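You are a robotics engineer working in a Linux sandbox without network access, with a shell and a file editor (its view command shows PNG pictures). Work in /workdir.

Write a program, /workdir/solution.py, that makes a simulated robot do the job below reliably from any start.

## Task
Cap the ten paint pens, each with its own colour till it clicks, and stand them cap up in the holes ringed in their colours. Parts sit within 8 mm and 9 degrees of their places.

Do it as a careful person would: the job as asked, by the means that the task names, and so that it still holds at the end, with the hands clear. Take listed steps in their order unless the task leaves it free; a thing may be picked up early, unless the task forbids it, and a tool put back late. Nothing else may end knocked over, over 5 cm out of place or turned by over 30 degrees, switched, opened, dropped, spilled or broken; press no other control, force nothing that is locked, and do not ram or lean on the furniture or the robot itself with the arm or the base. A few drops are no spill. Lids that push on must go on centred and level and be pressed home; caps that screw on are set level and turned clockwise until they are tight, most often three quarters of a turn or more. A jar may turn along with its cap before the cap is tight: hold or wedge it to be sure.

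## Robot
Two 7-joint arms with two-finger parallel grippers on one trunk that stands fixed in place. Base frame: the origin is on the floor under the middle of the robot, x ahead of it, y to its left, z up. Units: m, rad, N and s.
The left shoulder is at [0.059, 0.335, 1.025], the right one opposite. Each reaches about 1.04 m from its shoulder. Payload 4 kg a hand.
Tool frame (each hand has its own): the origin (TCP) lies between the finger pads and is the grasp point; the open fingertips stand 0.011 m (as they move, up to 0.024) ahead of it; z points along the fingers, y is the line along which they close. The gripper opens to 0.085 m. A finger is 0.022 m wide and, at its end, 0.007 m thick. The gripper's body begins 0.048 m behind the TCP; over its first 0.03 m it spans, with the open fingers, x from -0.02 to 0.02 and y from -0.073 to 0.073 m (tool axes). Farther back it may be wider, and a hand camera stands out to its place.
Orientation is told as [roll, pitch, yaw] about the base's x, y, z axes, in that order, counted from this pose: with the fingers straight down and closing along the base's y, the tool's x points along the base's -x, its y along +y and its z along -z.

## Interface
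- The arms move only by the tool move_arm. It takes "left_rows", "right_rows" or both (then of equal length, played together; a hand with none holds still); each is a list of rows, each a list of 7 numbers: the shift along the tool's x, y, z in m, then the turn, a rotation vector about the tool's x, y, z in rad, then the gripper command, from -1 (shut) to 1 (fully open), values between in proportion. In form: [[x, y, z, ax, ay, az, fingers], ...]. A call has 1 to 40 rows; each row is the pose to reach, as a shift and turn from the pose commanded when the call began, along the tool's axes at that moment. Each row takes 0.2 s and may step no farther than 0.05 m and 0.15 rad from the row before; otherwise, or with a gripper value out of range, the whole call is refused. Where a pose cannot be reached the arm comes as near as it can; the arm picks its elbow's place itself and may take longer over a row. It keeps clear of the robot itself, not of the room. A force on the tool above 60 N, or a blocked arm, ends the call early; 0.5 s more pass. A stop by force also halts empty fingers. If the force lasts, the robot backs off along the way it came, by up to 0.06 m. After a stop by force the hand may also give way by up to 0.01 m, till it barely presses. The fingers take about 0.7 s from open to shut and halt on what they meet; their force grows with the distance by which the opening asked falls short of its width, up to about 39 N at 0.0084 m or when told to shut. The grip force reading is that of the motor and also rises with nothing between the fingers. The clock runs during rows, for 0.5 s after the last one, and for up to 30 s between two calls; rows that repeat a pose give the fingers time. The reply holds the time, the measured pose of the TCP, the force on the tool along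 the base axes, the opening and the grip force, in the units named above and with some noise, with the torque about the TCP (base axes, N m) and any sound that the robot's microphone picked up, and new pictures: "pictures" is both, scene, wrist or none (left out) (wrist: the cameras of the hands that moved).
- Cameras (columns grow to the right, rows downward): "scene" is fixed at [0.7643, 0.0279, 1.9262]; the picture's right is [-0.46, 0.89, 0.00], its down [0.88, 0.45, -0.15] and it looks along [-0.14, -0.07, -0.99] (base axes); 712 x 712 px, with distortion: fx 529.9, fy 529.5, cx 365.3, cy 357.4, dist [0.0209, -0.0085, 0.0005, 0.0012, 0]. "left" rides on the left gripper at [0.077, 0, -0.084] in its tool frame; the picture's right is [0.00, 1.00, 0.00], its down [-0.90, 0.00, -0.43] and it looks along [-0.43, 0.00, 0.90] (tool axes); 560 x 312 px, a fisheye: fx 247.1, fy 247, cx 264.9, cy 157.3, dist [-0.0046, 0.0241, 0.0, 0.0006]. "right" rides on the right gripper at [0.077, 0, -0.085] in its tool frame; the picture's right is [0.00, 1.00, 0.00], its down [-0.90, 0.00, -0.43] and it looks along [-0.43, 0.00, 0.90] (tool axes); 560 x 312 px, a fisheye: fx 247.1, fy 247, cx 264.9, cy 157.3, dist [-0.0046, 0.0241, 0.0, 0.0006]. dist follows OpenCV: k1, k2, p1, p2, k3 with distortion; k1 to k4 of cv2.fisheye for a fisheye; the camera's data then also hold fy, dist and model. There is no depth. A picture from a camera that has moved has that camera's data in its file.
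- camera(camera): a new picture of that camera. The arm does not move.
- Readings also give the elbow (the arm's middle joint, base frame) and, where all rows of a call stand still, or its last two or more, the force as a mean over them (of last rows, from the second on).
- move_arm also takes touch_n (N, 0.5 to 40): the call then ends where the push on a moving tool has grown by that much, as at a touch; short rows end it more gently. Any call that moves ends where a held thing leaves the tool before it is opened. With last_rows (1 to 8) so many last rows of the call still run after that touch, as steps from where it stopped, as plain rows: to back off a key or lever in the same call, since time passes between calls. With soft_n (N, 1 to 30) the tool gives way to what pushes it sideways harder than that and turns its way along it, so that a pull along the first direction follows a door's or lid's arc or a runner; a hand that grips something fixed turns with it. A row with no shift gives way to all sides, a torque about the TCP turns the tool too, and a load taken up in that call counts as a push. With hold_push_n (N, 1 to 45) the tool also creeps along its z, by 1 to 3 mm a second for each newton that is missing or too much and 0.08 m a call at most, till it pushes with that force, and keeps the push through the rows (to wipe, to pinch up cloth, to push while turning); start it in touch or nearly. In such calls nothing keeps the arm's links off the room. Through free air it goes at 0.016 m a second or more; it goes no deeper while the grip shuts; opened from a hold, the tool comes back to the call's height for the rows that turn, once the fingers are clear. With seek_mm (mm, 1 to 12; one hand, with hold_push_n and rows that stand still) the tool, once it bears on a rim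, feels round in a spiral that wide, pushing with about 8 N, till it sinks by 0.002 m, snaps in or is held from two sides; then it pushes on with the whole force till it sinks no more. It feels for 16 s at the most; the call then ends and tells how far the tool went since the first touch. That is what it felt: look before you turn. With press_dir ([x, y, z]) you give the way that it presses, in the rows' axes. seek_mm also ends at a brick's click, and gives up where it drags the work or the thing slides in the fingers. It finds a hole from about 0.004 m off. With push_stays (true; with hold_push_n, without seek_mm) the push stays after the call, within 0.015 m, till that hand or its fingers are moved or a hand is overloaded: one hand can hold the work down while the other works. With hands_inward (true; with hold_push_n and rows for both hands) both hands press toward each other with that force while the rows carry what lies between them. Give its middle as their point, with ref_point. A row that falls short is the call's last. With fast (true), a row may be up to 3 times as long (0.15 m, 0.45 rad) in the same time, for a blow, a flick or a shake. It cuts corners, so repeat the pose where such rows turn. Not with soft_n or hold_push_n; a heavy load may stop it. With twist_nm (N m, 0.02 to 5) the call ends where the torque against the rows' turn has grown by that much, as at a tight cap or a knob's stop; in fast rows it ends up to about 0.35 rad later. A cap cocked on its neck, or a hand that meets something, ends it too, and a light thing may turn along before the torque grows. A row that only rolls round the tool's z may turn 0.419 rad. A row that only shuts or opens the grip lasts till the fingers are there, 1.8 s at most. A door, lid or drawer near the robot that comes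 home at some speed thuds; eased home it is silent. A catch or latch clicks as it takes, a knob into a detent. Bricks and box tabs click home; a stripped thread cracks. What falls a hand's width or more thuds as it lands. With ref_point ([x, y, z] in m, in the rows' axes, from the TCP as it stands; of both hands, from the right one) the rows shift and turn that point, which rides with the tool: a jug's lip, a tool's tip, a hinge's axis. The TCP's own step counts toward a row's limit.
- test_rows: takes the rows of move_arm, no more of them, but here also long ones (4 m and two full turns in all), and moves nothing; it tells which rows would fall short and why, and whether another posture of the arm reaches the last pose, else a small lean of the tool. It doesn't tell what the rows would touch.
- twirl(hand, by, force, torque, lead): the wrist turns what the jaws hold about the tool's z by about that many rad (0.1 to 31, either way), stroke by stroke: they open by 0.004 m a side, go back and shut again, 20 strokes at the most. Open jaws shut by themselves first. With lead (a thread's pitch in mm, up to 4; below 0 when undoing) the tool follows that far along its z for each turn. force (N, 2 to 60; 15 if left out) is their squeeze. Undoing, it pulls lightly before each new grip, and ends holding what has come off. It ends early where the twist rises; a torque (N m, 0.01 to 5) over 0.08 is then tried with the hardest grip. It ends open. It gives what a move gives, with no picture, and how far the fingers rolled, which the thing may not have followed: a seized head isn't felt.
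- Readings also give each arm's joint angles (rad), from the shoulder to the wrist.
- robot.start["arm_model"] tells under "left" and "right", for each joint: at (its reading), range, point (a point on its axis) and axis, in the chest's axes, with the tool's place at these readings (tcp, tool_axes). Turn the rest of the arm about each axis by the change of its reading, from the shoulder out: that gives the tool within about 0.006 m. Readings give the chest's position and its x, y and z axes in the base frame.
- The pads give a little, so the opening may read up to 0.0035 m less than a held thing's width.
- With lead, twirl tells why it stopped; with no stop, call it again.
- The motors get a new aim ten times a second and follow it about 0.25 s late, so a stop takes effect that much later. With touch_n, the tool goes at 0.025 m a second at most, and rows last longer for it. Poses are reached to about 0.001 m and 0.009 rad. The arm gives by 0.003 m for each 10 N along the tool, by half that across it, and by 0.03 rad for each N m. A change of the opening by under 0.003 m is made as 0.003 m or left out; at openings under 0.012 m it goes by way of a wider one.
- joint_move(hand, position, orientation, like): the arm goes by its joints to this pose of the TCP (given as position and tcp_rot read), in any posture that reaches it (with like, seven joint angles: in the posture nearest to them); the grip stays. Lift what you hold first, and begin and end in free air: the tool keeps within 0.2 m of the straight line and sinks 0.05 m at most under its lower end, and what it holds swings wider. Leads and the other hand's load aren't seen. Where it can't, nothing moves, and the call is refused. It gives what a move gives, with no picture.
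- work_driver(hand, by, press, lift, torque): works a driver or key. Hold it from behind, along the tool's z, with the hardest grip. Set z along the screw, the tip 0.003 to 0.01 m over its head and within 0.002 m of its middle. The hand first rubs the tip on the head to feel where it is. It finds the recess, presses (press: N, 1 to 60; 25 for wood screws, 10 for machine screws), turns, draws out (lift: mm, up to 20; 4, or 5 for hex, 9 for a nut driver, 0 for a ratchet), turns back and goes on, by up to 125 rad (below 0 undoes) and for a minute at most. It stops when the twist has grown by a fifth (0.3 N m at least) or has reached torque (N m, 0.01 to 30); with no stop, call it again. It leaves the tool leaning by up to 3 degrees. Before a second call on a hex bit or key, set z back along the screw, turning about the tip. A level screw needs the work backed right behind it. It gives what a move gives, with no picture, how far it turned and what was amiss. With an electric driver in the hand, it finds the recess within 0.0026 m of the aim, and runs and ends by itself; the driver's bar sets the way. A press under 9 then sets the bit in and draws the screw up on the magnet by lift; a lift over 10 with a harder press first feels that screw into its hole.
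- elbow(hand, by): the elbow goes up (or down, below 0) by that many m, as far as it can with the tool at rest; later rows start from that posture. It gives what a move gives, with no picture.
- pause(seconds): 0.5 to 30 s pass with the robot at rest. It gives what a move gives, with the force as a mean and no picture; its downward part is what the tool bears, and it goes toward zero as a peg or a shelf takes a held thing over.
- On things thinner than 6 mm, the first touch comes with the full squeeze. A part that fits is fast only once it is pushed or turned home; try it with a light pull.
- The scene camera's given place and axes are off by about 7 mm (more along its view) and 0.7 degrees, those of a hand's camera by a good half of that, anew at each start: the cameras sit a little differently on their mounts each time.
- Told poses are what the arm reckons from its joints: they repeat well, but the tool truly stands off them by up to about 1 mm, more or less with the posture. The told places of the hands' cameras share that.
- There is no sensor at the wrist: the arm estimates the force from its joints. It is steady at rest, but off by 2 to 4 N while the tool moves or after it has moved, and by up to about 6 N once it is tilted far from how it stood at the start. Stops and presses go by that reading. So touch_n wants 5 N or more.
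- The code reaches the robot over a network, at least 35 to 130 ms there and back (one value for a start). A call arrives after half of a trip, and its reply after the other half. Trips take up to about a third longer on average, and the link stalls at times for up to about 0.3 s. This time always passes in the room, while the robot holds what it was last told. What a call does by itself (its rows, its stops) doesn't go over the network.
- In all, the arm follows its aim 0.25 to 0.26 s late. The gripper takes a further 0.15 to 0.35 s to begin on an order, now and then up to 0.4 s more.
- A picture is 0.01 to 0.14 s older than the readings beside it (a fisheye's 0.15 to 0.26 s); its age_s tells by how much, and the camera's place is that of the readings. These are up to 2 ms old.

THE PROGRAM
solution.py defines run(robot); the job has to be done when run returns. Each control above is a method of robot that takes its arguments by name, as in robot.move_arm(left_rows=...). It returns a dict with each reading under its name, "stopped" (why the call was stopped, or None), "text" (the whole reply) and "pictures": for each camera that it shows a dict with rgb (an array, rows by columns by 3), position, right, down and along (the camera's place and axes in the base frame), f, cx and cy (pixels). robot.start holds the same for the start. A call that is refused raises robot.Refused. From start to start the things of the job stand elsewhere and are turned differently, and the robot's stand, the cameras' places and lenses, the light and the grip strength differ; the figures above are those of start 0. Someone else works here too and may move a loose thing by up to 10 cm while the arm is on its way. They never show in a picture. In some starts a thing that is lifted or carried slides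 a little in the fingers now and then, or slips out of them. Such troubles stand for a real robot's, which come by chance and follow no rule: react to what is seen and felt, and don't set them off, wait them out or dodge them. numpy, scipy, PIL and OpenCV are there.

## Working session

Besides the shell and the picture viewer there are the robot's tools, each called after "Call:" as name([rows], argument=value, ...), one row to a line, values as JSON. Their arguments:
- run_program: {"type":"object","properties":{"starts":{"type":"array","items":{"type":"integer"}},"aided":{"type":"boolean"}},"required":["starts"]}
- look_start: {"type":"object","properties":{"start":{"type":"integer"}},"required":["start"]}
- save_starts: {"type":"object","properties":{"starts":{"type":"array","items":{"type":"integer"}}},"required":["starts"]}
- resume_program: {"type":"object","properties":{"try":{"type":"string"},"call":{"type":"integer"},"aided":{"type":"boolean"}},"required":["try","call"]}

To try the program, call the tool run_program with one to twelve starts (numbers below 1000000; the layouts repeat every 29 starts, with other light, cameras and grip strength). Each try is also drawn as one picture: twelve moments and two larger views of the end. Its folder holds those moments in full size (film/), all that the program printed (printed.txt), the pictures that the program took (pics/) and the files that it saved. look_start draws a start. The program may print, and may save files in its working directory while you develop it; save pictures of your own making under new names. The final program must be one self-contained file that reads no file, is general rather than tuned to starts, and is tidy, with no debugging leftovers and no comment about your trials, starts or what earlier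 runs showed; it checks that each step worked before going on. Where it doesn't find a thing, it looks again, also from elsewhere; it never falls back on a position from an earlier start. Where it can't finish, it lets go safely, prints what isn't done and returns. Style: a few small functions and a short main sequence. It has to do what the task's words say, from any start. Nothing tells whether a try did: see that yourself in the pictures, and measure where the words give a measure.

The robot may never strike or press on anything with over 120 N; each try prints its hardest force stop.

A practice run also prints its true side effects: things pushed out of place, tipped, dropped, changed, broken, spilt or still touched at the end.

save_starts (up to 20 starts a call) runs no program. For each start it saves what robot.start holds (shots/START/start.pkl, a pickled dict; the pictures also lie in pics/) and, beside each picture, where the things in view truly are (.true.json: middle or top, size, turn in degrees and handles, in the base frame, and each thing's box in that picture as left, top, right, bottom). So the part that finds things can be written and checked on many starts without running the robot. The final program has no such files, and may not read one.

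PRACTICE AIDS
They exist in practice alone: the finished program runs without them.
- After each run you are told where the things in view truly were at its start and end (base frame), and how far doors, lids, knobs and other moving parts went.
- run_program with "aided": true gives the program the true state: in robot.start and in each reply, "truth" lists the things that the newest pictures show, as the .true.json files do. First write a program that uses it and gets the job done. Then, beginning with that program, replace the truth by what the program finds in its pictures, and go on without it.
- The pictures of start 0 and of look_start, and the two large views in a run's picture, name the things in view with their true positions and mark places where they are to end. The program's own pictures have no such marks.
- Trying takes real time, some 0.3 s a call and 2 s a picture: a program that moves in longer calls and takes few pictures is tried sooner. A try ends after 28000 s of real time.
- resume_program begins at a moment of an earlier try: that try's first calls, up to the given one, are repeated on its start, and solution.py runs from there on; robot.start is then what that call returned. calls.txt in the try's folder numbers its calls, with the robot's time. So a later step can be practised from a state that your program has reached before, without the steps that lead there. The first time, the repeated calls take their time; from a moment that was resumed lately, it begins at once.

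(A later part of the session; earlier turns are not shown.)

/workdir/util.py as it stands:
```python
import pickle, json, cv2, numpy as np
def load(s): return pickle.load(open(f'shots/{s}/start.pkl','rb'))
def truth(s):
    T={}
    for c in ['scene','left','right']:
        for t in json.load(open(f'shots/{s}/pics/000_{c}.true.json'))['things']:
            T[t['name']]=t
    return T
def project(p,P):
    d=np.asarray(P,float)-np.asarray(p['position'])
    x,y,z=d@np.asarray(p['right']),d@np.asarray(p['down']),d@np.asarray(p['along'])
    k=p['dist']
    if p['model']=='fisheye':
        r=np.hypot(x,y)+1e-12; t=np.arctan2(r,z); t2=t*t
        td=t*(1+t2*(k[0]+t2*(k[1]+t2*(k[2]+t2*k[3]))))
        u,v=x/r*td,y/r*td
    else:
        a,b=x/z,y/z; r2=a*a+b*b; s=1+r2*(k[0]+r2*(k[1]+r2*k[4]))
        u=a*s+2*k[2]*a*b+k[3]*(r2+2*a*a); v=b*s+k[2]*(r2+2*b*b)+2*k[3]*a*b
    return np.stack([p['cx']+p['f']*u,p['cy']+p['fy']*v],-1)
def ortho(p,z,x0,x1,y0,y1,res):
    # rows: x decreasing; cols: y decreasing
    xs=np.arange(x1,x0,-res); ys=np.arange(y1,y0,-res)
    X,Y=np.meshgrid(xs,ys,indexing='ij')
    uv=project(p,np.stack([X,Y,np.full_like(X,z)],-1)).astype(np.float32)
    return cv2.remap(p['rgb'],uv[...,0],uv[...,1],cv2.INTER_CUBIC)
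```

View /workdir/runs/003_start27/pics/000_scene.png

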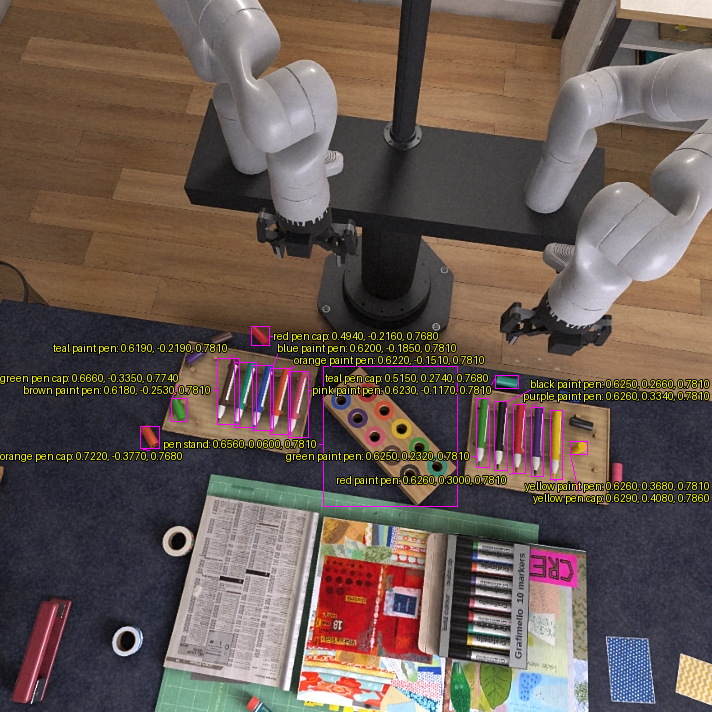

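```bash
cd /workdir; cat > base.py <<'E'
import time, pickle
import numpy as np
from scipy.spatial.transform import Rotation as Rot
DOWN=np.diag([-1.,1,-1])
def pose(r,h): return np.array(r[h+'_position']), Rot.from_euler('xyz',r[h+'_tcp_rot']).as_matrix()@DOWN
def ori(yaw=0,pitch=0,roll=0): return Rot.from_euler('xyz',[roll,pitch,yaw],degrees=True).as_matrix()@DOWN
class Bot:
    def __init__(s,robot):
        s.robot=robot; s.r=robot.start; s.g={h:s.r[h+'_grip_width']/0.0425-1 for h in('left','right')}; s.log=[]
        s.g={h:min(1,v) if v>-0.3 else -1 for h,v in s.g.items()}
    def rows(s,h,p,R,n):
        p0,R0=pose(s.r,h); d=R0.T@(np.array(p)-p0); w=Rot.from_matrix(R0.T@R).as_rotvec()
        return [[*(d*k/n),*(w*k/n),s.g[h]] for k in range(1,n+1)]
    def go(s,step=0.045,**kw):
        T={h:kw.pop(h) for h in('left','right') if h in kw}
        n=1
        for h,(p,R) in T.items():
            p0,R0=pose(s.r,h)
            n=max(n,int(np.ceil(np.linalg.norm(np.array(p)-p0)/step)),int(np.ceil(Rot.from_matrix(R0.T@R).magnitude()/0.14)))
        t=time.time()
        s.r=s.robot.move_arm(**{h+'_rows':s.rows(h,*T[h],n) for h in T},**kw)
        print('go',n,'real %.1f'%(time.time()-t),'t',s.r['time'],s.r['stopped'],[(h,np.round((pose(s.r,h)[0]-T[h][0])*1e3,1).tolist(),round(Rot.from_matrix(pose(s.r,h)[1].T@T[h][1]).magnitude(),4),s.r[h+'_joint angles'],s.r[h+'_contact_force']) for h in T])
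        return s.r
    def grip(s,h,w):
        s.g[h]=w/0.0425-1
        s.r=s.robot.move_arm(**{h+'_rows':[[0,0,0,0,0,0,s.g[h]]]})
        print('grip',h,w,s.r[h+'_grip_width'],s.r[h+'_grasp_force'],s.r['time'])
    def pic(s,c,tag=''):
        t=time.time(); r=s.robot.camera(camera=c); s.log.append((tag,c,r)); print('pic',len(s.log)-1,tag,c,'%.1f'%(time.time()-t),r['time'])
        return r
    def save(s): pickle.dump(s.log,open('log.pkl','wb'))
E
cat base.py > solution.py; cat >> solution.py <<'E'
def run(robot):
    import os; print(os.getcwd(), os.listdir('.'))
    b=Bot(robot)
    b.go(left=([0.67,0.25,0.92],ori()),right=([0.67,-0.3,0.92],ori()))
    print(b.r['text'])
    r=b.pic('left'); print(r.keys()); print(r['text']); b.pic('right')
    b.go(left=([0.66,0.38,0.85],ori()),right=([0.66,-0.38,0.85],ori()))
    b.pic('left'); b.pic('right')
    b.go(left=([0.57,0.40,0.82],ori()),right=([0.61,-0.445,0.82],ori(-41)))
    b.pic('left'); b.pic('right')
    b.go(left=([0.57,0.40,0.90],ori()),right=([0.61,-0.445,0.90],ori(0)))
    b.go(left=([0.66,0.36,0.81],ori(0,-50)),right=([0.69,-0.03,0.90],ori(0,-10)))
    b.pic('left'); b.pic('right')
    b.go(left=([0.66,0.36,0.9],ori(0,0)),right=([0.69,-0.03,0.86],ori(40,-20)))
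    b.pic('right')
    b.go(right=([0.6,-0.12,0.95],ori(0,0)),left=([0.6,0.12,0.95],ori(0,0)))
    b.pic('left'); b.pic('right')
    b.grip('left',0.016); b.grip('right',0.0)
    b.pic('left'); b.pic('right')
    b.go(right=([0.6,-0.1,1.0],ori(90,-80)),left=([0.6,0.12,0.93],ori(0,0)))
    b.pic('right'); b.pic('scene')
    b.go(left=([0.6,0.12,0.93],ori(-90,0)))
    b.pic('right')
    b.save()
E
```

```text
(no output)
```

Call:
run_program(starts=[0], aided=true)

```text
start 0: the program crashed; ended at 2 s after 2 calls; force stops 0; side effects: none; picture: runs/004_start0/film.png
truly, at the start (base frame, m): pen stand middle [0.689, -0.026, 0.781], turned 40.0 degrees; red paint pen middle [0.673, 0.255, 0.781], turned -90.0 degrees; orange paint pen middle [0.673, -0.221, 0.781], turned -90.0 degrees; yellow paint pen middle [0.673, 0.323, 0.781], turned -90.0 degrees; green paint pen middle [0.673, 0.187, 0.781], turned -90.0 degrees; teal paint pen middle [0.673, -0.289, 0.781], turned -90.0 degrees; blue paint pen middle [0.673, -0.255, 0.781], turned -90.0 degrees; purple paint pen middle [0.673, 0.289, 0.781], turned -90.0 degrees; pink paint pen middle [0.673, -0.187, 0.781], turned -90.0 degrees; brown paint pen middle [0.673, -0.323, 0.781], turned -90.0 degrees; black paint pen middle [0.673, 0.221, 0.781], turned -90.0 degrees; red pen cap middle [0.609, -0.445, 0.768], turned 49.0 degrees; orange pen cap middle [0.75, -0.507, 0.768], turned 29.0 degrees; yellow pen cap middle [0.567, 0.359, 0.768], turned -147.0 degrees; green pen cap middle [0.783, -0.18, 0.768], turned -161.0 degrees; teal pen cap middle [0.565, 0.429, 0.768], turned 119.0 degrees
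truly, at the end (base frame, m): pen stand middle [0.689, -0.026, 0.781], turned 40.0 degrees; red paint pen middle [0.673, 0.255, 0.781], turned -90.0 degrees; orange paint pen middle [0.673, -0.221, 0.781], turned -90.0 degrees; yellow paint pen middle [0.673, 0.323, 0.781], turned -90.0 degrees; green paint pen middle [0.673, 0.187, 0.781], turned -90.0 degrees; teal paint pen middle [0.673, -0.289, 0.781], turned -90.0 degrees; blue paint pen middle [0.673, -0.255, 0.781], turned -90.0 degrees; purple paint pen middle [0.673, 0.289, 0.781], turned -90.0 degrees; pink paint pen middle [0.673, -0.187, 0.781], turned -90.0 degrees; brown paint pen middle [0.673, -0.323, 0.781], turned -90.0 degrees; black paint pen middle [0.673, 0.221, 0.781], turned -90.0 degrees; red pen cap middle [0.609, -0.445, 0.768], turned 49.0 degrees; orange pen cap middle [0.75, -0.507, 0.768], turned 29.0 degrees; yellow pen cap middle [0.567, 0.359, 0.768], turned -147.0 degrees; green pen cap middle [0.783, -0.18, 0.768], turned -161.0 degrees; teal pen cap middle [0.565, 0.429, 0.768], turned 119.0 degrees
/workdir/runs/004_start0 ['.link', 'solution.py', 'printed.txt', 'pics']
go 6 real 2.1 t 1.8 None [('left', [0.3, -0.2, 0.2], 0.0035, [-0.131, 0.923, -0.668, 0.969, 0.524, 1.396, 2.73], [-0.1, 0.3, 2.2]), ('right', [0.6, 0.4, -0.5], 0.0064, [-0.211, 0.909, -0.644, 0.991, 0.499, 1.381, 2.813], [-0.6, 2.2, 0.1])]
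time: 1.8
left_position: [0.6703, 0.2498, 0.9202]
left_tcp_rot: [-0.002, 0.002, -0.002]
left_contact_force: [-0.1, 0.3, 2.2]
left_torque: [-0.23, 0.02, 0.14]
left_grip_width: 0.0852
left_grasp_force: 0.1
left_joint angles: [-0.131, 0.923, -0.668, 0.969, 0.524, 1.396, 2.73]
left_elbow: [0.3901, 0.38, 1.2821]
right_position: [0.6706, -0.2996, 0.9195]
right_tcp_rot: [0.004, 0.004, -0.003]
right_contact_force: [-0.6, 2.2, 0.1]
right_torque: [-0.22, -0.16, 0.11]
right_grip_width: 0.0852
right_grasp_force: 0.0
right_joint angles: [-0.211, 0.909, -0.644, 0.991, 0.499, 1.381, 2.813]
right_elbow: [0.381, -0.405, 1.286]
left joints allow a turn about the tool's z of: [0.349, -6.283]
right joints allow a turn about the tool's z of: [6.283, -0.349]
chest position: [0.0001, -0.0, 1.0248]
chest axes: [[1.0, 0.0, 0.0001], [0.0, 1.0, 0.0], [-0.0001, 0.0, 1.0]]
Traceback (most recent call last):
  File "solution.py", line 37, in run
    r=b.pic('left'); print(r.keys()); print(r['text']); b.pic('right')
  File "solution.py", line 29, in pic
    t=time.time(); r=s.robot.camera(camera=c); s.log.append((tag,c,r)); print('pic',len(s.log)-1,tag,c,'%.1f'%(time.time()-t),r['time'])
                                                                                                                              ~^^^^^^^^
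KeyError: 'time'
```

```bash
cd /workdir; sed -i "s/,'%.1f'%(time.time()-t),r\['time'\])/,'%.1f'%(time.time()-t))/; s/s.log.append((tag,c,r))/s.log.append((tag,c,r,{k:v for k,v in s.r.items() if k!='pictures'}))/" base.py
cat base.py > solution.py; cat >> solution.py <<'E'
def run(robot):
    b=Bot(robot)
    b.go(left=([0.67,0.25,0.92],ori()),right=([0.67,-0.3,0.92],ori()))
    r=b.pic('left'); print(r.keys()); print(r['text']); b.pic('right')
    b.go(left=([0.66,0.38,0.85],ori()),right=([0.66,-0.38,0.85],ori()))
    b.pic('left'); b.pic('right')
    b.go(left=([0.57,0.40,0.82],ori()),right=([0.61,-0.445,0.82],ori(-41)))
    b.pic('left'); b.pic('right')
    b.go(left=([0.57,0.40,0.90],ori()),right=([0.61,-0.445,0.90],ori(0)))
    b.go(left=([0.66,0.36,0.86],ori(90,0)),right=([0.69,-0.03,0.90],ori(0,-10)))
    b.pic('left'); b.pic('right')
    b.go(left=([0.66,0.36,0.85],ori(179,30)),right=([0.69,-0.03,0.86],ori(-90,0,-10)))
    b.pic('left');b.pic('right')
    b.go(right=([0.6,-0.12,0.95],ori(-170,0)),left=([0.6,0.12,0.95],ori(170,0)))
    b.pic('left'); b.pic('right')
    b.grip('left',0.016); b.grip('right',0.0)
    b.pic('left'); b.pic('right')
    b.go(right=([0.6,-0.12,0.95],ori(-90,80)),left=([0.6,0.1,0.93],ori(180,0)))
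    b.pic('right'); b.pic('scene')
    b.go(left=([0.6,0.1,0.93],ori(90,0)))
    b.pic('right')
    b.grip('left',0.03)
    b.pic('right')
    b.save()
E
```

```text
(no output)
```

Call:
run_program(starts=[0], aided=true)

```text
start 0: the program ran to its end; ended at 29 s after 30 calls; force stops 0; side effects: none; picture: runs/005_start0/film.png
truly, at the start (base frame, m): pen stand middle [0.689, -0.026, 0.781], turned 40.0 degrees; red paint pen middle [0.673, 0.255, 0.781], turned -90.0 degrees; orange paint pen middle [0.673, -0.221, 0.781], turned -90.0 degrees; yellow paint pen middle [0.673, 0.323, 0.781], turned -90.0 degrees; green paint pen middle [0.673, 0.187, 0.781], turned -90.0 degrees; teal paint pen middle [0.673, -0.289, 0.781], turned -90.0 degrees; blue paint pen middle [0.673, -0.255, 0.781], turned -90.0 degrees; purple paint pen middle [0.673, 0.289, 0.781], turned -90.0 degrees; pink paint pen middle [0.673, -0.187, 0.781], turned -90.0 degrees; brown paint pen middle [0.673, -0.323, 0.781], turned -90.0 degrees; black paint pen middle [0.673, 0.221, 0.781], turned -90.0 degrees; red pen cap middle [0.609, -0.445, 0.768], turned 49.0 degrees; orange pen cap middle [0.75, -0.507, 0.768], turned 29.0 degrees; yellow pen cap middle [0.567, 0.359, 0.768], turned -147.0 degrees; green pen cap middle [0.783, -0.18, 0.768], turned -161.0 degrees; teal pen cap middle [0.565, 0.429, 0.768], turned 119.0 degrees
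truly, at the end (base frame, m): pen stand middle [0.689, -0.026, 0.781], turned 40.0 degrees; red paint pen middle [0.673, 0.255, 0.781], turned -90.0 degrees; orange paint pen middle [0.673, -0.221, 0.781], turned -90.0 degrees; yellow paint pen middle [0.673, 0.323, 0.781], turned -90.0 degrees; green paint pen middle [0.673, 0.187, 0.781], turned -90.0 degrees; teal paint pen middle [0.673, -0.289, 0.781], turned -90.0 degrees; blue paint pen middle [0.673, -0.255, 0.781], turned -90.0 degrees; purple paint pen middle [0.673, 0.289, 0.781], turned -90.0 degrees; pink paint pen middle [0.673, -0.187, 0.781], turned -90.0 degrees; brown paint pen middle [0.673, -0.323, 0.781], turned -90.0 degrees; black paint pen middle [0.673, 0.221, 0.781], turned -90.0 degrees; red pen cap middle [0.609, -0.445, 0.768], turned 49.0 degrees; orange pen cap middle [0.75, -0.507, 0.768], turned 29.0 degrees; yellow pen cap middle [0.567, 0.359, 0.768], turned -147.0 degrees; green pen cap middle [0.783, -0.18, 0.768], turned -161.0 degrees; teal pen cap middle [0.596, 0.473, 0.768], turned 118.0 degrees
one [('left', [0.3, -0.2, 0.2], 0.0035, [-0.131, 0.923, -0.668, 0.969, 0.524, 1.396, 2.73], [-0.1, 0.3, 2.2]), ('right', [0.6, 0.4, -0.5], 0.0064, [-0.211, 0.909, -0.644, 0.991, 0.499, 1.381, 2.813], [-0.6, 2.2, 0.1])]
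pic 0  left 3.4
dict_keys(['stopped', 'text', 'taken', 'truth', 'pictures'])
taken
pic 1  right 1.9
go 4 real 1.8 t 3.3 None [('left', [-0.4, 0.2, -0.5], 0.0045, [-0.377, 0.962, -0.656, 1.147, 0.562, 1.204, 2.883], [1.2, 1.1, -0.1]), ('right', [-0.1, 0.0, 0.3], 0.0062, [-0.363, 0.956, -0.628, 1.143, 0.541, 1.203, 2.899], [0.2, 2.0, 1.5])]
pic 2  left 2.4
pic 3  right 2.1
go 6 real 3.1 t 5.5 None [('left', [0.0, 0.3, 0.6], 0.002, [-0.517, 0.84, -0.658, 1.555, 0.592, 0.953, 2.812], [0.7, 1.7, 0.1]), ('right', [0.4, 0.0, -0.1], 0.0103, [-0.456, 0.869, -0.463, 1.377, 0.422, 0.983, 2.328], [0.4, 1.3, -0.6])]
pic 4  left 2.6
pic 5  right 1.4
go 6 real 2.3 t 7.5 None [('left', [0.3, -0.9, -0.3], 0.009, [-0.538, 0.737, -0.721, 1.464, 0.518, 1.136, 2.868], [0.9, 0.3, -0.7]), ('right', [0.5, -0.2, 0.3], 0.0057, [-0.543, 0.826, -0.679, 1.26, 0.513, 1.232, 2.993], [0.2, 0.9, -0.4])]
go 12 real 3.6 t 10.5 None [('left', [0.5, 0.5, 0.3], 0.0056, [-0.19, 0.876, -0.295, 1.143, 0.246, 1.157, 1.464], [-0.2, 0.8, 0.0]), ('right', [0.3, -0.6, 1.0], 0.0025, [0.288, 1.012, -0.574, 0.812, 0.6, 1.286, 2.421], [0.6, 0.7, 0.3])]
pic 6  left 3.5
pic 7  right 1.5
go 12 real 5.0 t 13.7 None [('left', [0.1, 0.4, 2.8], 0.4036, [-0.206, 0.668, -0.129, 1.681, -0.133, 0.412, 0.646], [1.0, 0.2, -0.7]), ('right', [-3.2, -1.2, 12.8], 0.5178, [0.45, 1.354, -0.361, 0.017, 0.382, 1.847, 1.627], [0.9, 1.4, -0.4])]
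pic 8  left 2.2
pic 9  right 1.7
go 14 real 4.5 t 17.4 None [('left', [-1.2, 0.3, -0.1], 0.0054, [0.428, 0.712, 0.115, 1.133, -0.073, 1.302, -0.141], [0.3, 1.4, 0.0]), ('right', [-0.3, 0.2, -0.1], 0.0086, [0.316, 0.717, -0.113, 1.126, 0.08, 1.299, -0.255], [1.0, 1.3, 0.6])]
pic 10  left 3.0
pic 11  right 1.8
grip left 0.016 0.0156 0.0 19.1
grip right 0.0 0.0 31.9 20.9
pic 12  left 1.8
pic 13  right 1.5
go 14 real 5.7 t 24.4 None [('left', [-0.3, -0.4, -0.5], 0.0034, [0.476, 0.745, 0.154, 1.134, -0.108, 1.265, -0.333], [-0.2, 1.8, 1.5]), ('right', [0.6, 0.0, 0.6], 0.006, [-0.737, 1.484, -1.333, 1.442, -0.075, 0.876, 1.719], [3.3, -1.1, 5.3])]
pic 14  right 2.8
pic 15  scene 2.1
go 12 real 5.6 t 27.6 None [('left', [0.7, 0.6, 0.3], 0.004, [0.29, 0.763, -0.229, 1.119, 0.164, 1.272, 1.068], [0.6, 0.7, -0.1])]
pic 16  right 1.7
grip left 0.03 0.0304 0.0 28.8
pic 17  right 1.7
```

```bash
cd /workdir; ls runs/005_start0 runs/005_start0/pics | head -70; cat runs/005_start0/calls.txt | cut -c1-150 | head -40; cat > show.py <<'E'
import sys,pickle,cv2,numpy as np
def sheet(ims,name,cols=2,scale=1.7):
    ims=[cv2.resize(np.ascontiguousarray(i[...,::-1]),None,fx=scale,fy=scale,interpolation=cv2.INTER_CUBIC) for i in ims]
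    H=max(i.shape[0] for i in ims);W=max(i.shape[1] for i in ims)
    ims=[cv2.copyMakeBorder(i,0,H-i.shape[0],0,W-i.shape[1],0) for i in ims]
    while len(ims)%cols: ims.append(ims[0]*0)
    cv2.imwrite(name,np.vstack([np.hstack(ims[i:i+cols]) for i in range(0,len(ims),cols)]))
if __name__=='__main__':
    L=pickle.load(open(sys.argv[1]+'/log.pkl','rb'))
    sheet([L[int(i)][2]['pictures'][L[int(i)][1]]['rgb'] for i in sys.argv[3:]],sys.argv[2])
E
python3 show.py runs/005_start0 v/a.png 0 1 2 3 4 5; python3 show.py runs/005_start0 v/b.png 6 7 8 9 12 13;  python3 show.py runs/005_start0 v/c.png 14 16 17 10
```

```text
runs/005_start0:
calls.txt
film
film.png
log.pkl
pics
printed.txt
solution.py

runs/005_start0/pics:
000_left.json
000_left.png
000_right.json
000_right.png
000_scene.json
000_scene.png
002_left.json
002_left.png
003_right.json
003_right.png
005_left.json
005_left.png
006_right.json
006_right.png
009_left.json
009_left.png
010_right.json
010_right.png
014_left.json
014_left.png
015_right.json
015_right.png
017_left.json
017_left.png
018_right.json
018_right.png
021_left.json
021_left.png
022_right.json
022_right.png
025_left.json
025_left.png
026_right.json
026_right.png
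029_right.json
029_right.png
030_scene.json
030_scene.png
032_right.json
032_right.png
034_right.json
034_right.png
1 1.8 s move_arm
2 1.9 s camera
3 2.0 s camera
4 3.3 s move_arm
5 3.4 s camera
6 3.5 s camera
7 5.5 s move_arm
8 5.5 s camera
9 5.6 s camera
10 7.5 s move_arm
11 10.5 s move_arm
12 10.5 s camera
13 10.6 s camera
14 13.7 s move_arm
15 13.8 s camera
16 13.9 s camera
17 17.4 s move_arm
18 17.4 s camera
19 17.5 s camera
20 19.1 s move_arm
21 20.9 s move_arm
22 20.9 s camera
23 21.0 s camera
24 24.4 s move_arm
25 24.5 s camera
26 24.6 s camera
27 27.6 s move_arm
28 27.7 s camera
29 28.8 s move_arm
30 28.9 s camera
```

View /workdir/v/a.png

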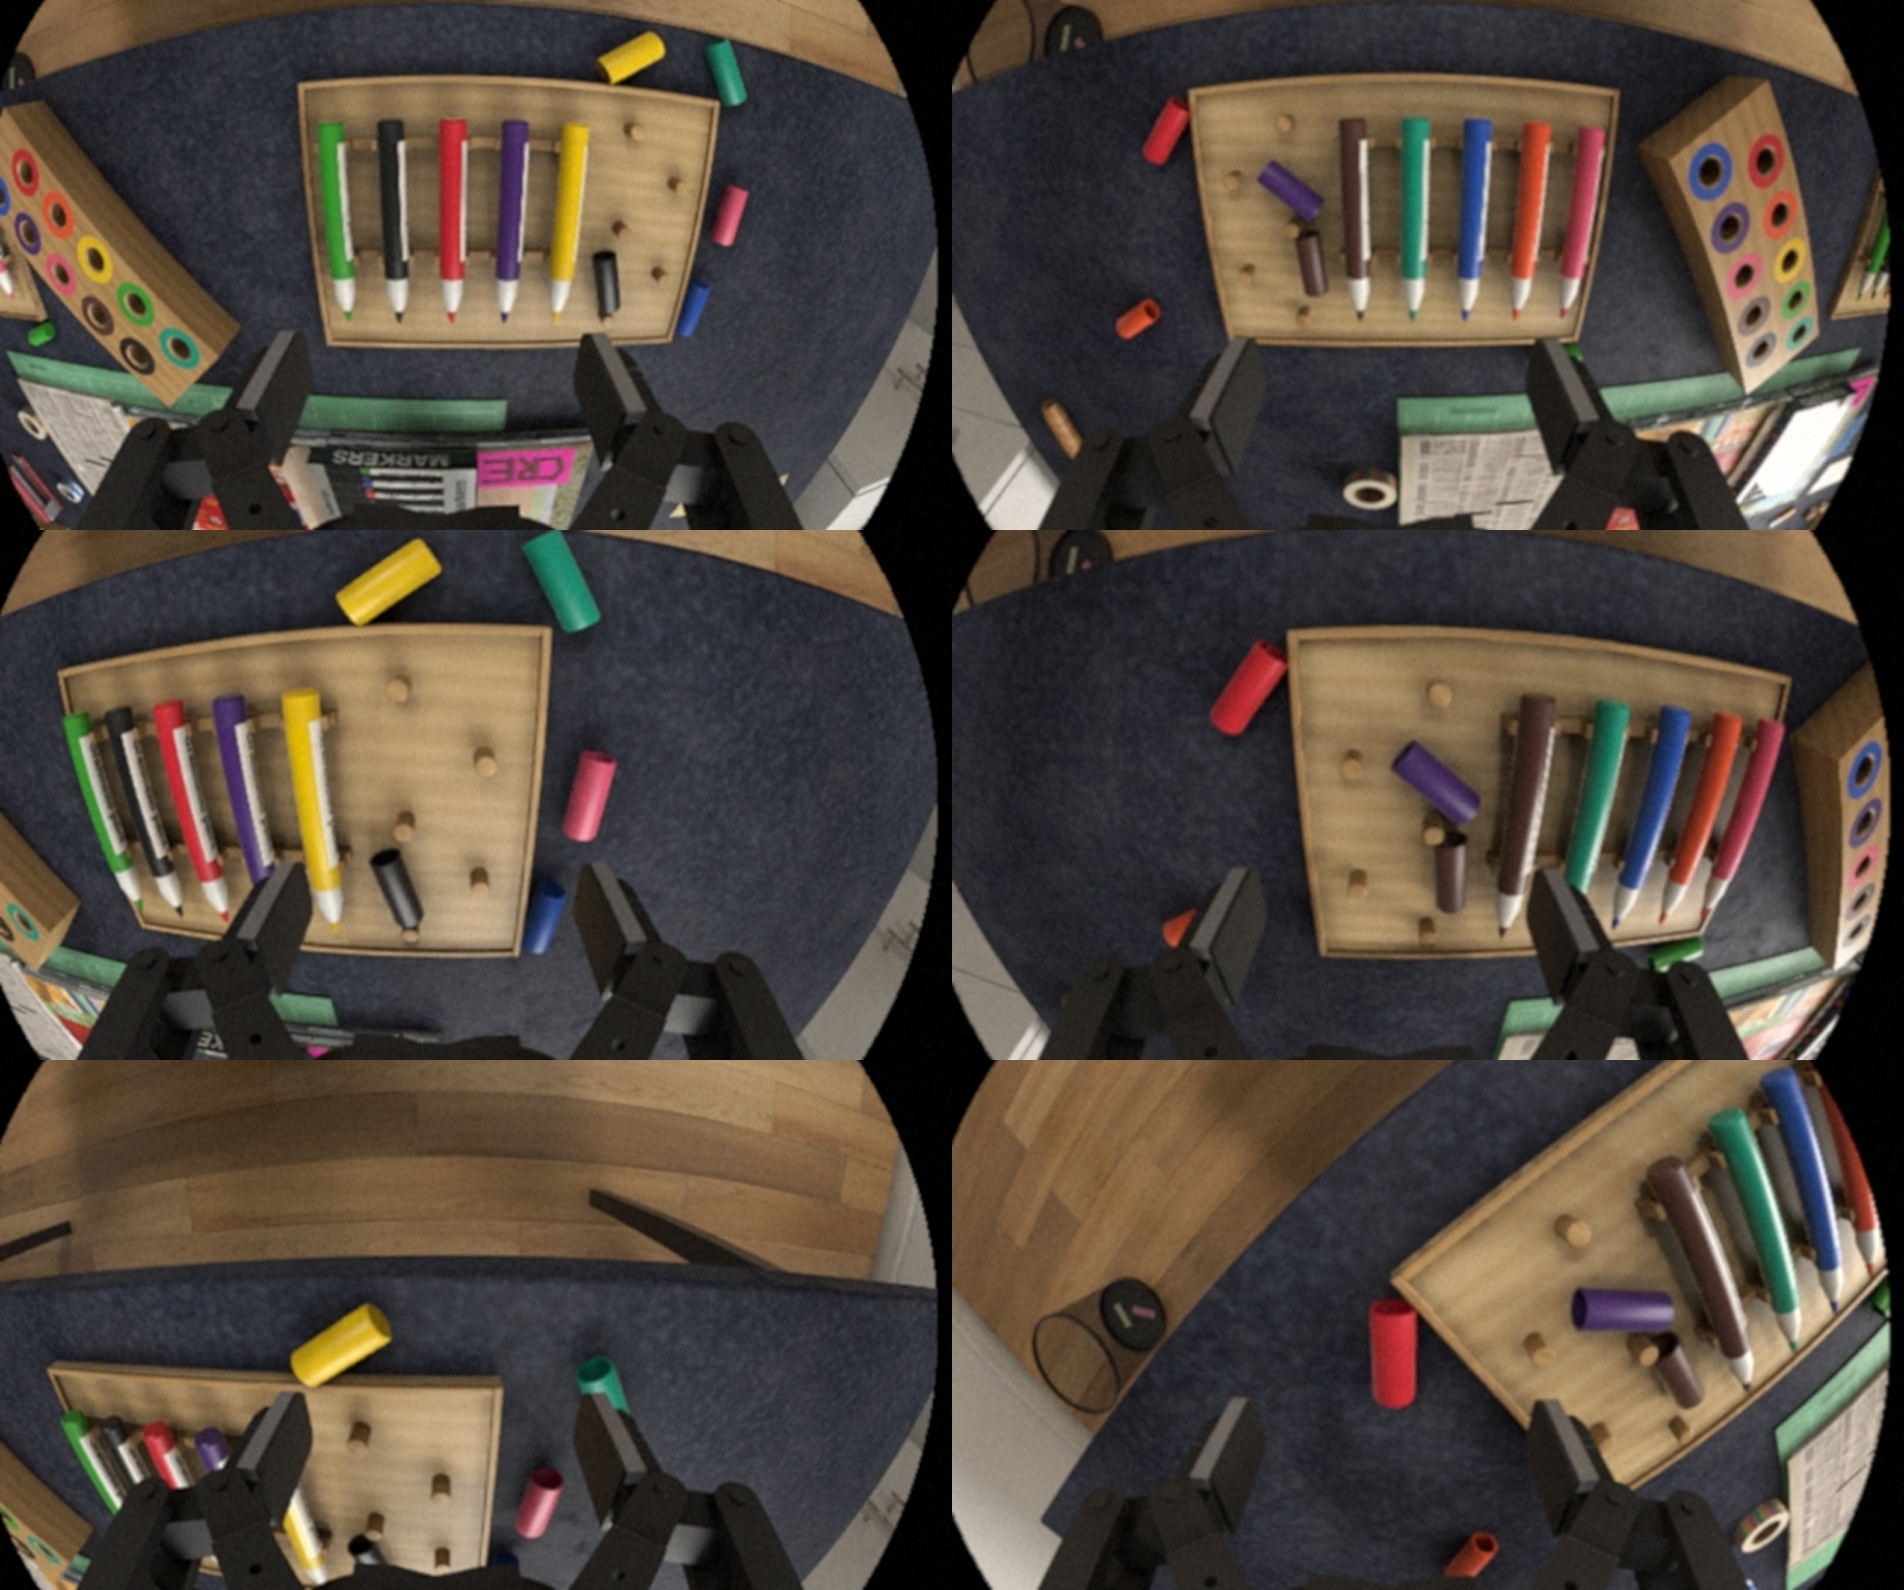

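View /workdir/v/b.png

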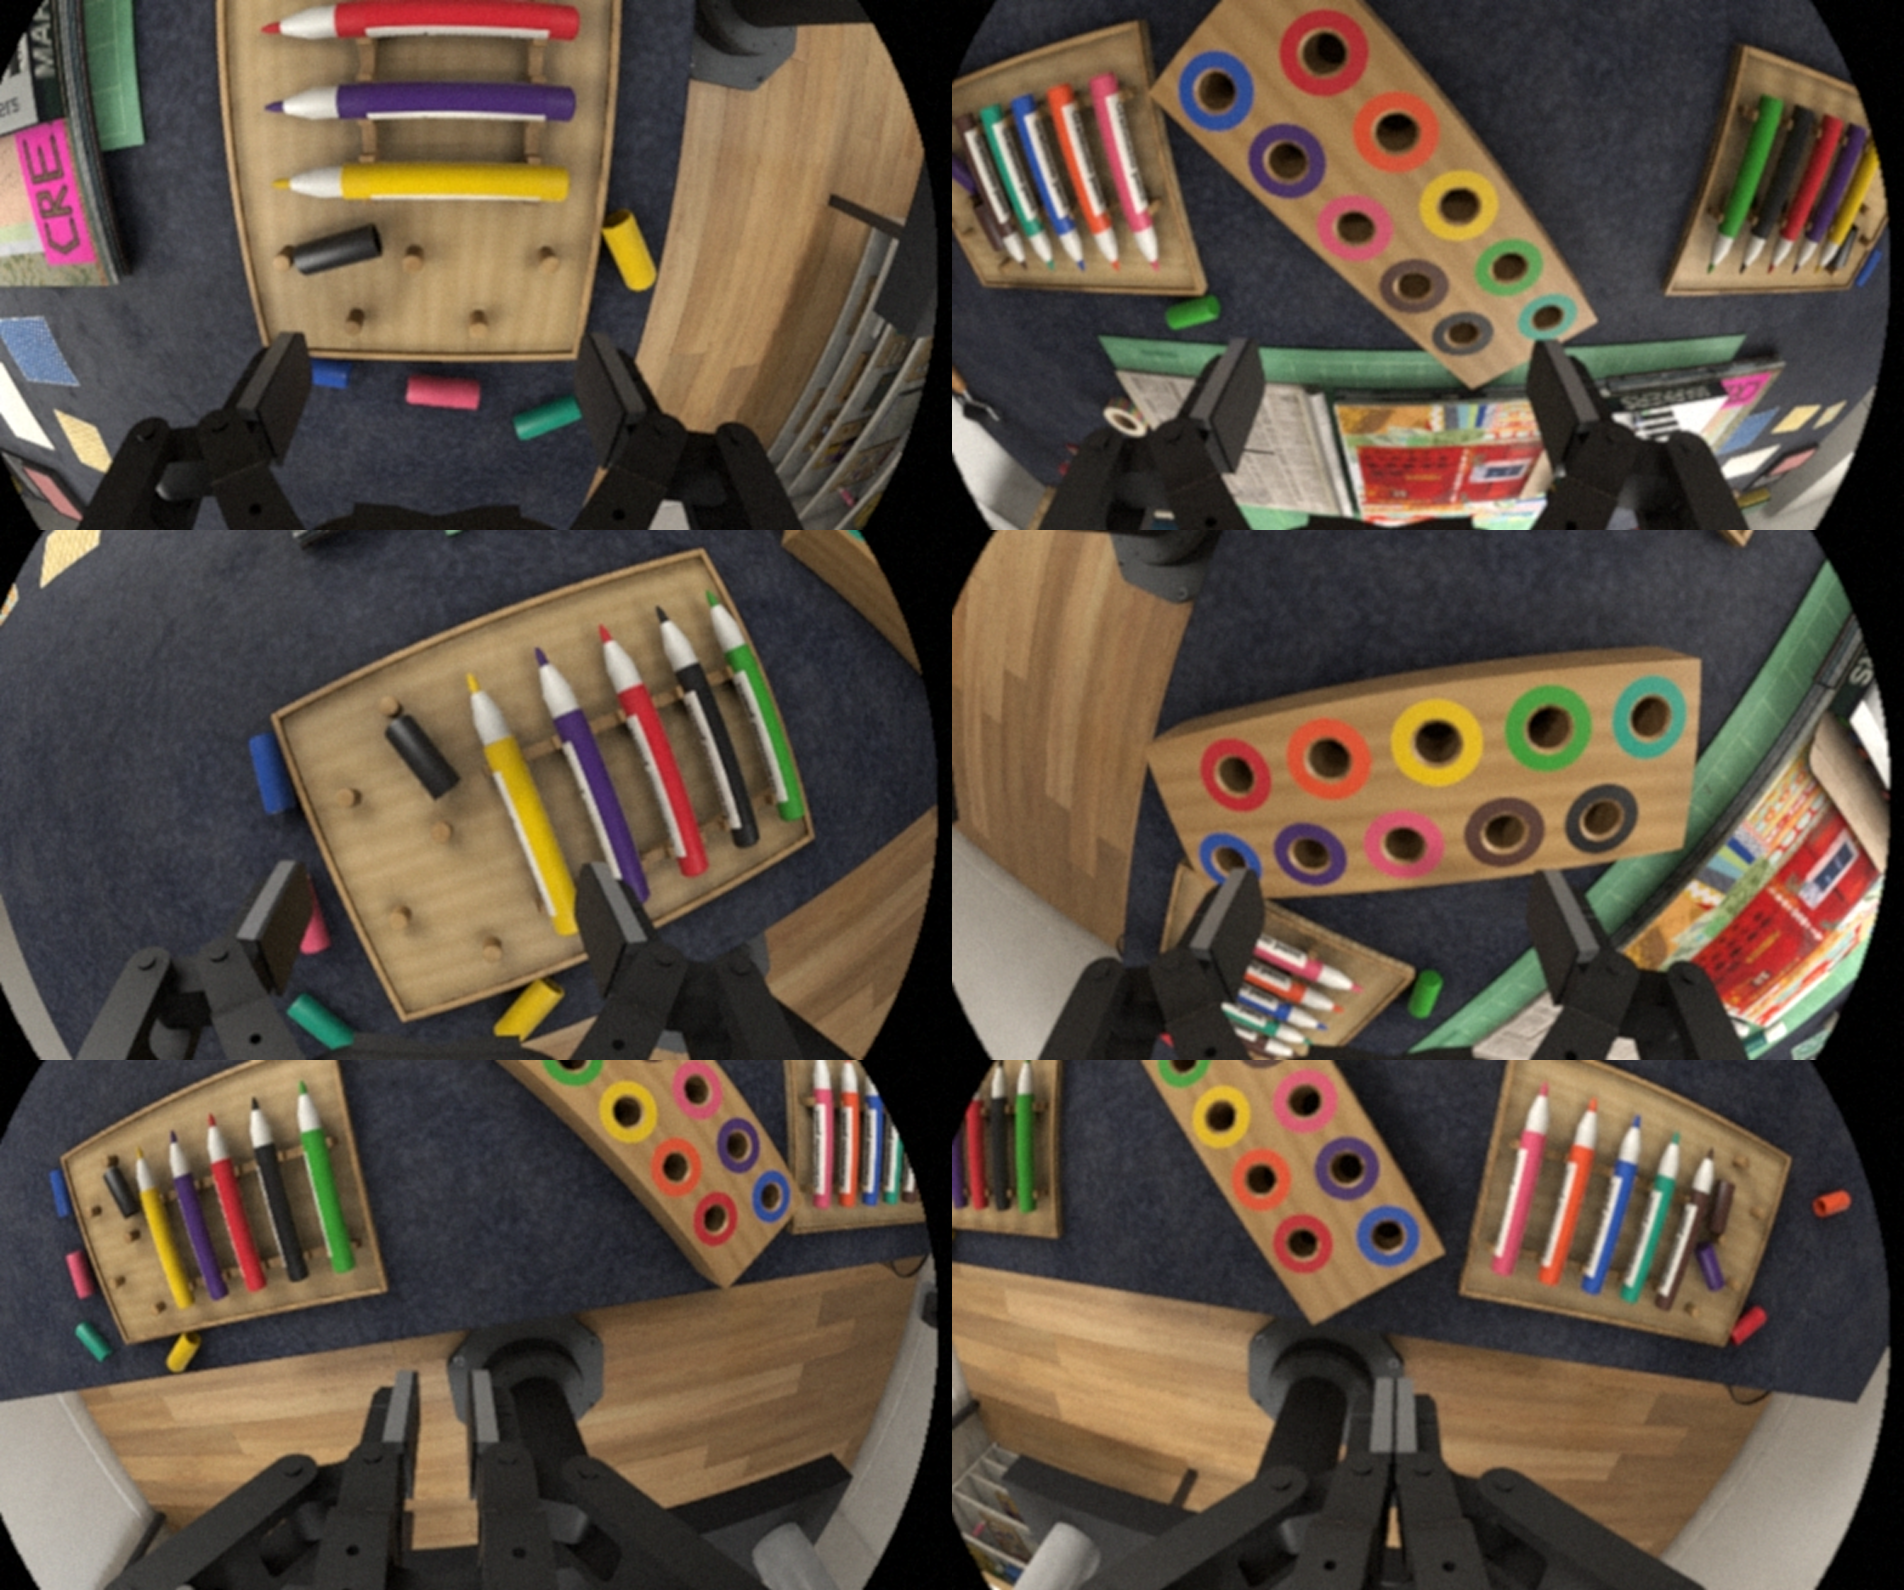

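View /workdir/v/c.png

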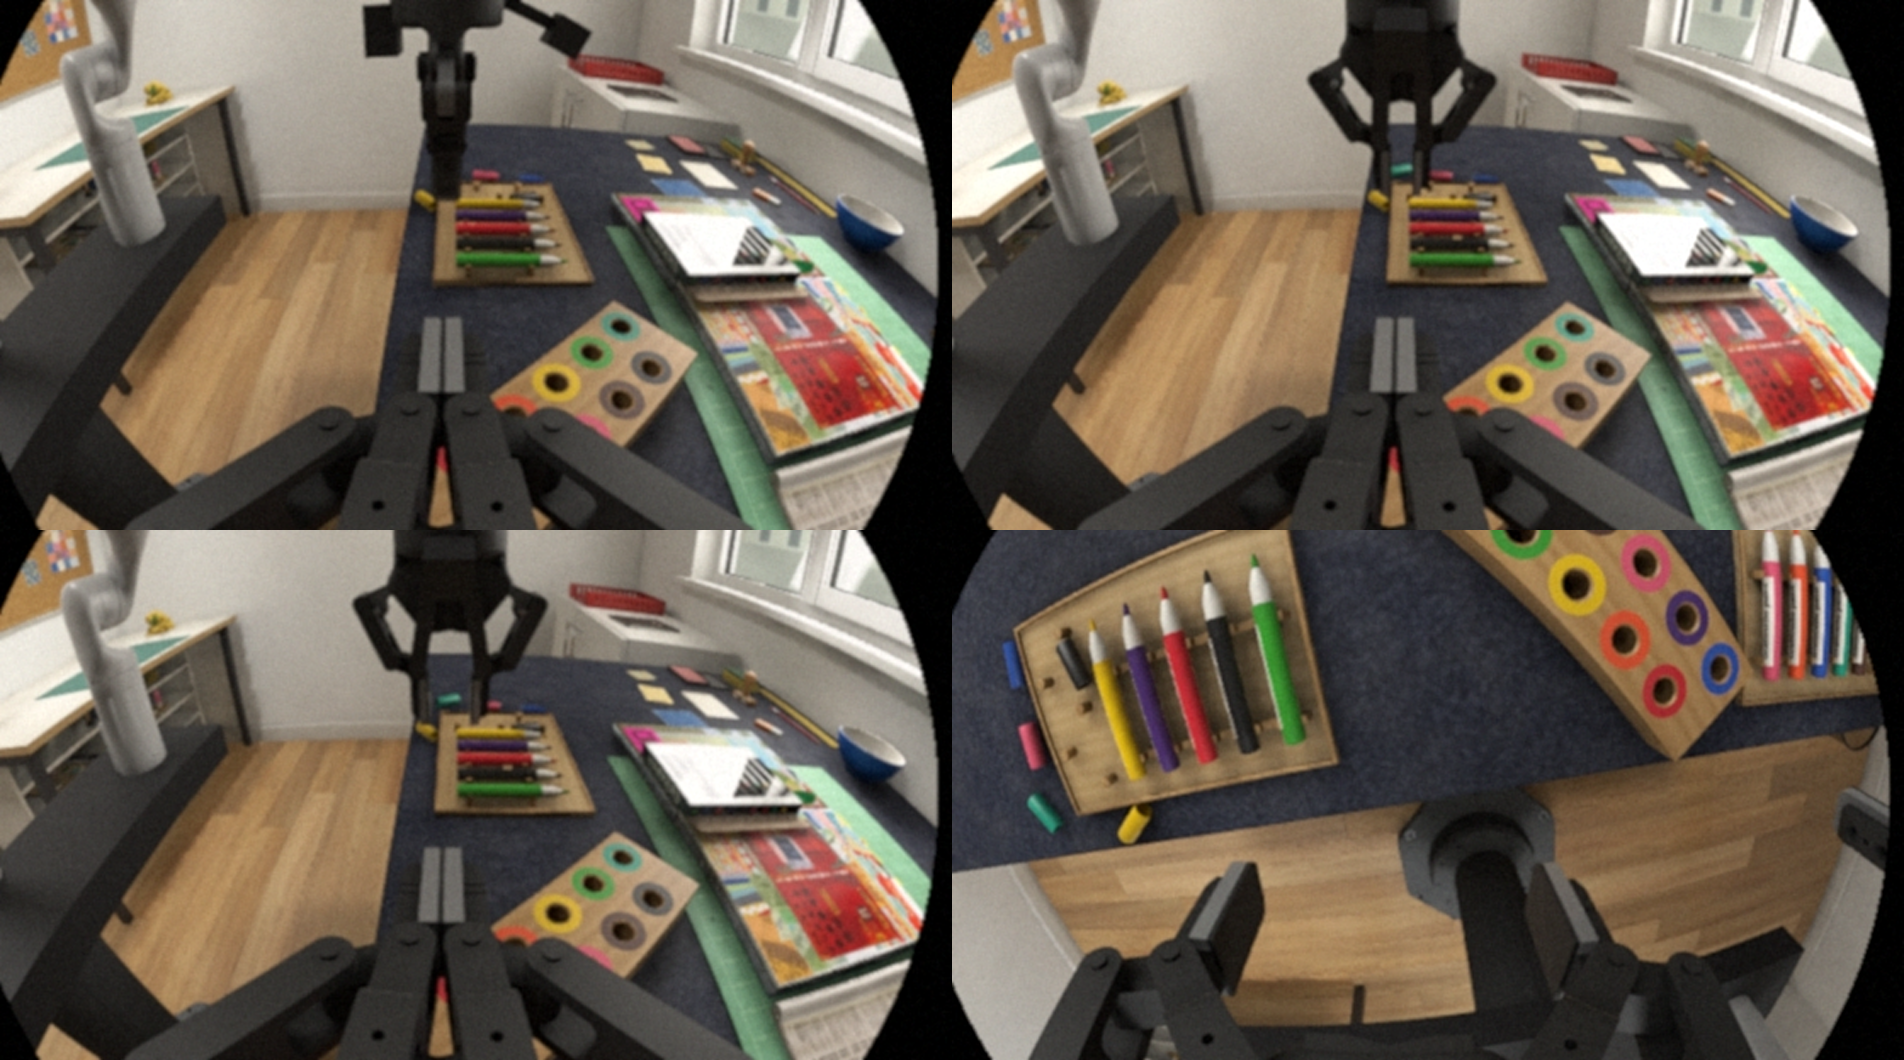

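```bash
cd /workdir; cat > t1.py <<'E'
from util import *
L=pickle.load(open('runs/005_start0/log.pkl','rb'))
P=lambda i:L[i][2]['pictures'][L[i][1]]
def grid(o,x1,y1,res,step=0.02):
    o=o[...,::-1].copy()
    for x in np.arange(np.floor(x1/step)*step,x1-o.shape[0]*res,-step):
        r=int(round((x1-x)/res)); cv2.line(o,(0,r),(8,r),(0,255,255)); cv2.putText(o,'%.2f'%x,(10,r+4),0,0.4,(0,255,255))
    for y in np.arange(np.floor(y1/step)*step,y1-o.shape[1]*res,-step):
        c=int(round((y1-y)/res)); cv2.line(o,(c,0),(c,8),(0,255,255)); cv2.putText(o,'%.2f'%y,(c-15,20),0,0.4,(0,255,255))
    return o
a=[grid(ortho(P(i),0.802,0.55,0.83,-0.16,0.11,0.0004),0.83,0.11,0.0004) for i in (7,9)]
b=[grid(ortho(P(i),0.772,0.57,0.78,0.15,0.42,0.0004),0.78,0.42,0.0004) for i in (0,8)]
cv2.imwrite('v/a.png',np.vstack([np.hstack(a)[:,:1350],np.hstack(b)[:,:1350]]))
for i in (0,7): print({k:v for k,v in P(i).items() if k!='rgb'})
print(L[0][3].keys())
E
python3 t1.py
```

```text
{'position': array([0.5939, 0.2499, 1.0045]), 'right': array([ 3.1e-03,  1.0e+00, -2.0e-04]), 'down': array([ 0.9033, -0.0027,  0.4289]), 'along': array([ 0.4289, -0.0014, -0.9034]), 'f': 247.1, 'cx': 264.9, 'cy': 157.3, 'fy': 247.0, 'dist': array([-0.0046,  0.0241,  0.    ,  0.0006]), 'model': 'fisheye', 'age_s': 0.241}
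{'position': array([ 0.5997, -0.0302,  0.97  ]), 'right': array([-0.0024,  1.    ,  0.0034]), 'down': array([ 8.151e-01, -1.000e-04,  5.794e-01]), 'along': array([ 0.5795,  0.0042, -0.8151]), 'f': 247.1, 'cx': 264.9, 'cy': 157.3, 'fy': 247.0, 'dist': array([-0.0046,  0.0241,  0.    ,  0.0006]), 'model': 'fisheye', 'age_s': 0.195}
dict_keys(['stopped', 'text', 'time', 'left_position', 'left_tcp_rot', 'left_contact_force', 'left_torque', 'left_grip_width', 'left_grasp_force', 'left_joint angles', 'left_elbow', 'right_position', 'right_tcp_rot', 'right_contact_force', 'right_torque', 'right_grip_width', 'right_grasp_force', 'right_joint angles', 'right_elbow', "left joints allow a turn about the tool's z of", "right joints allow a turn about the tool's z of", 'chest position', 'chest axes', 'truth'])
```

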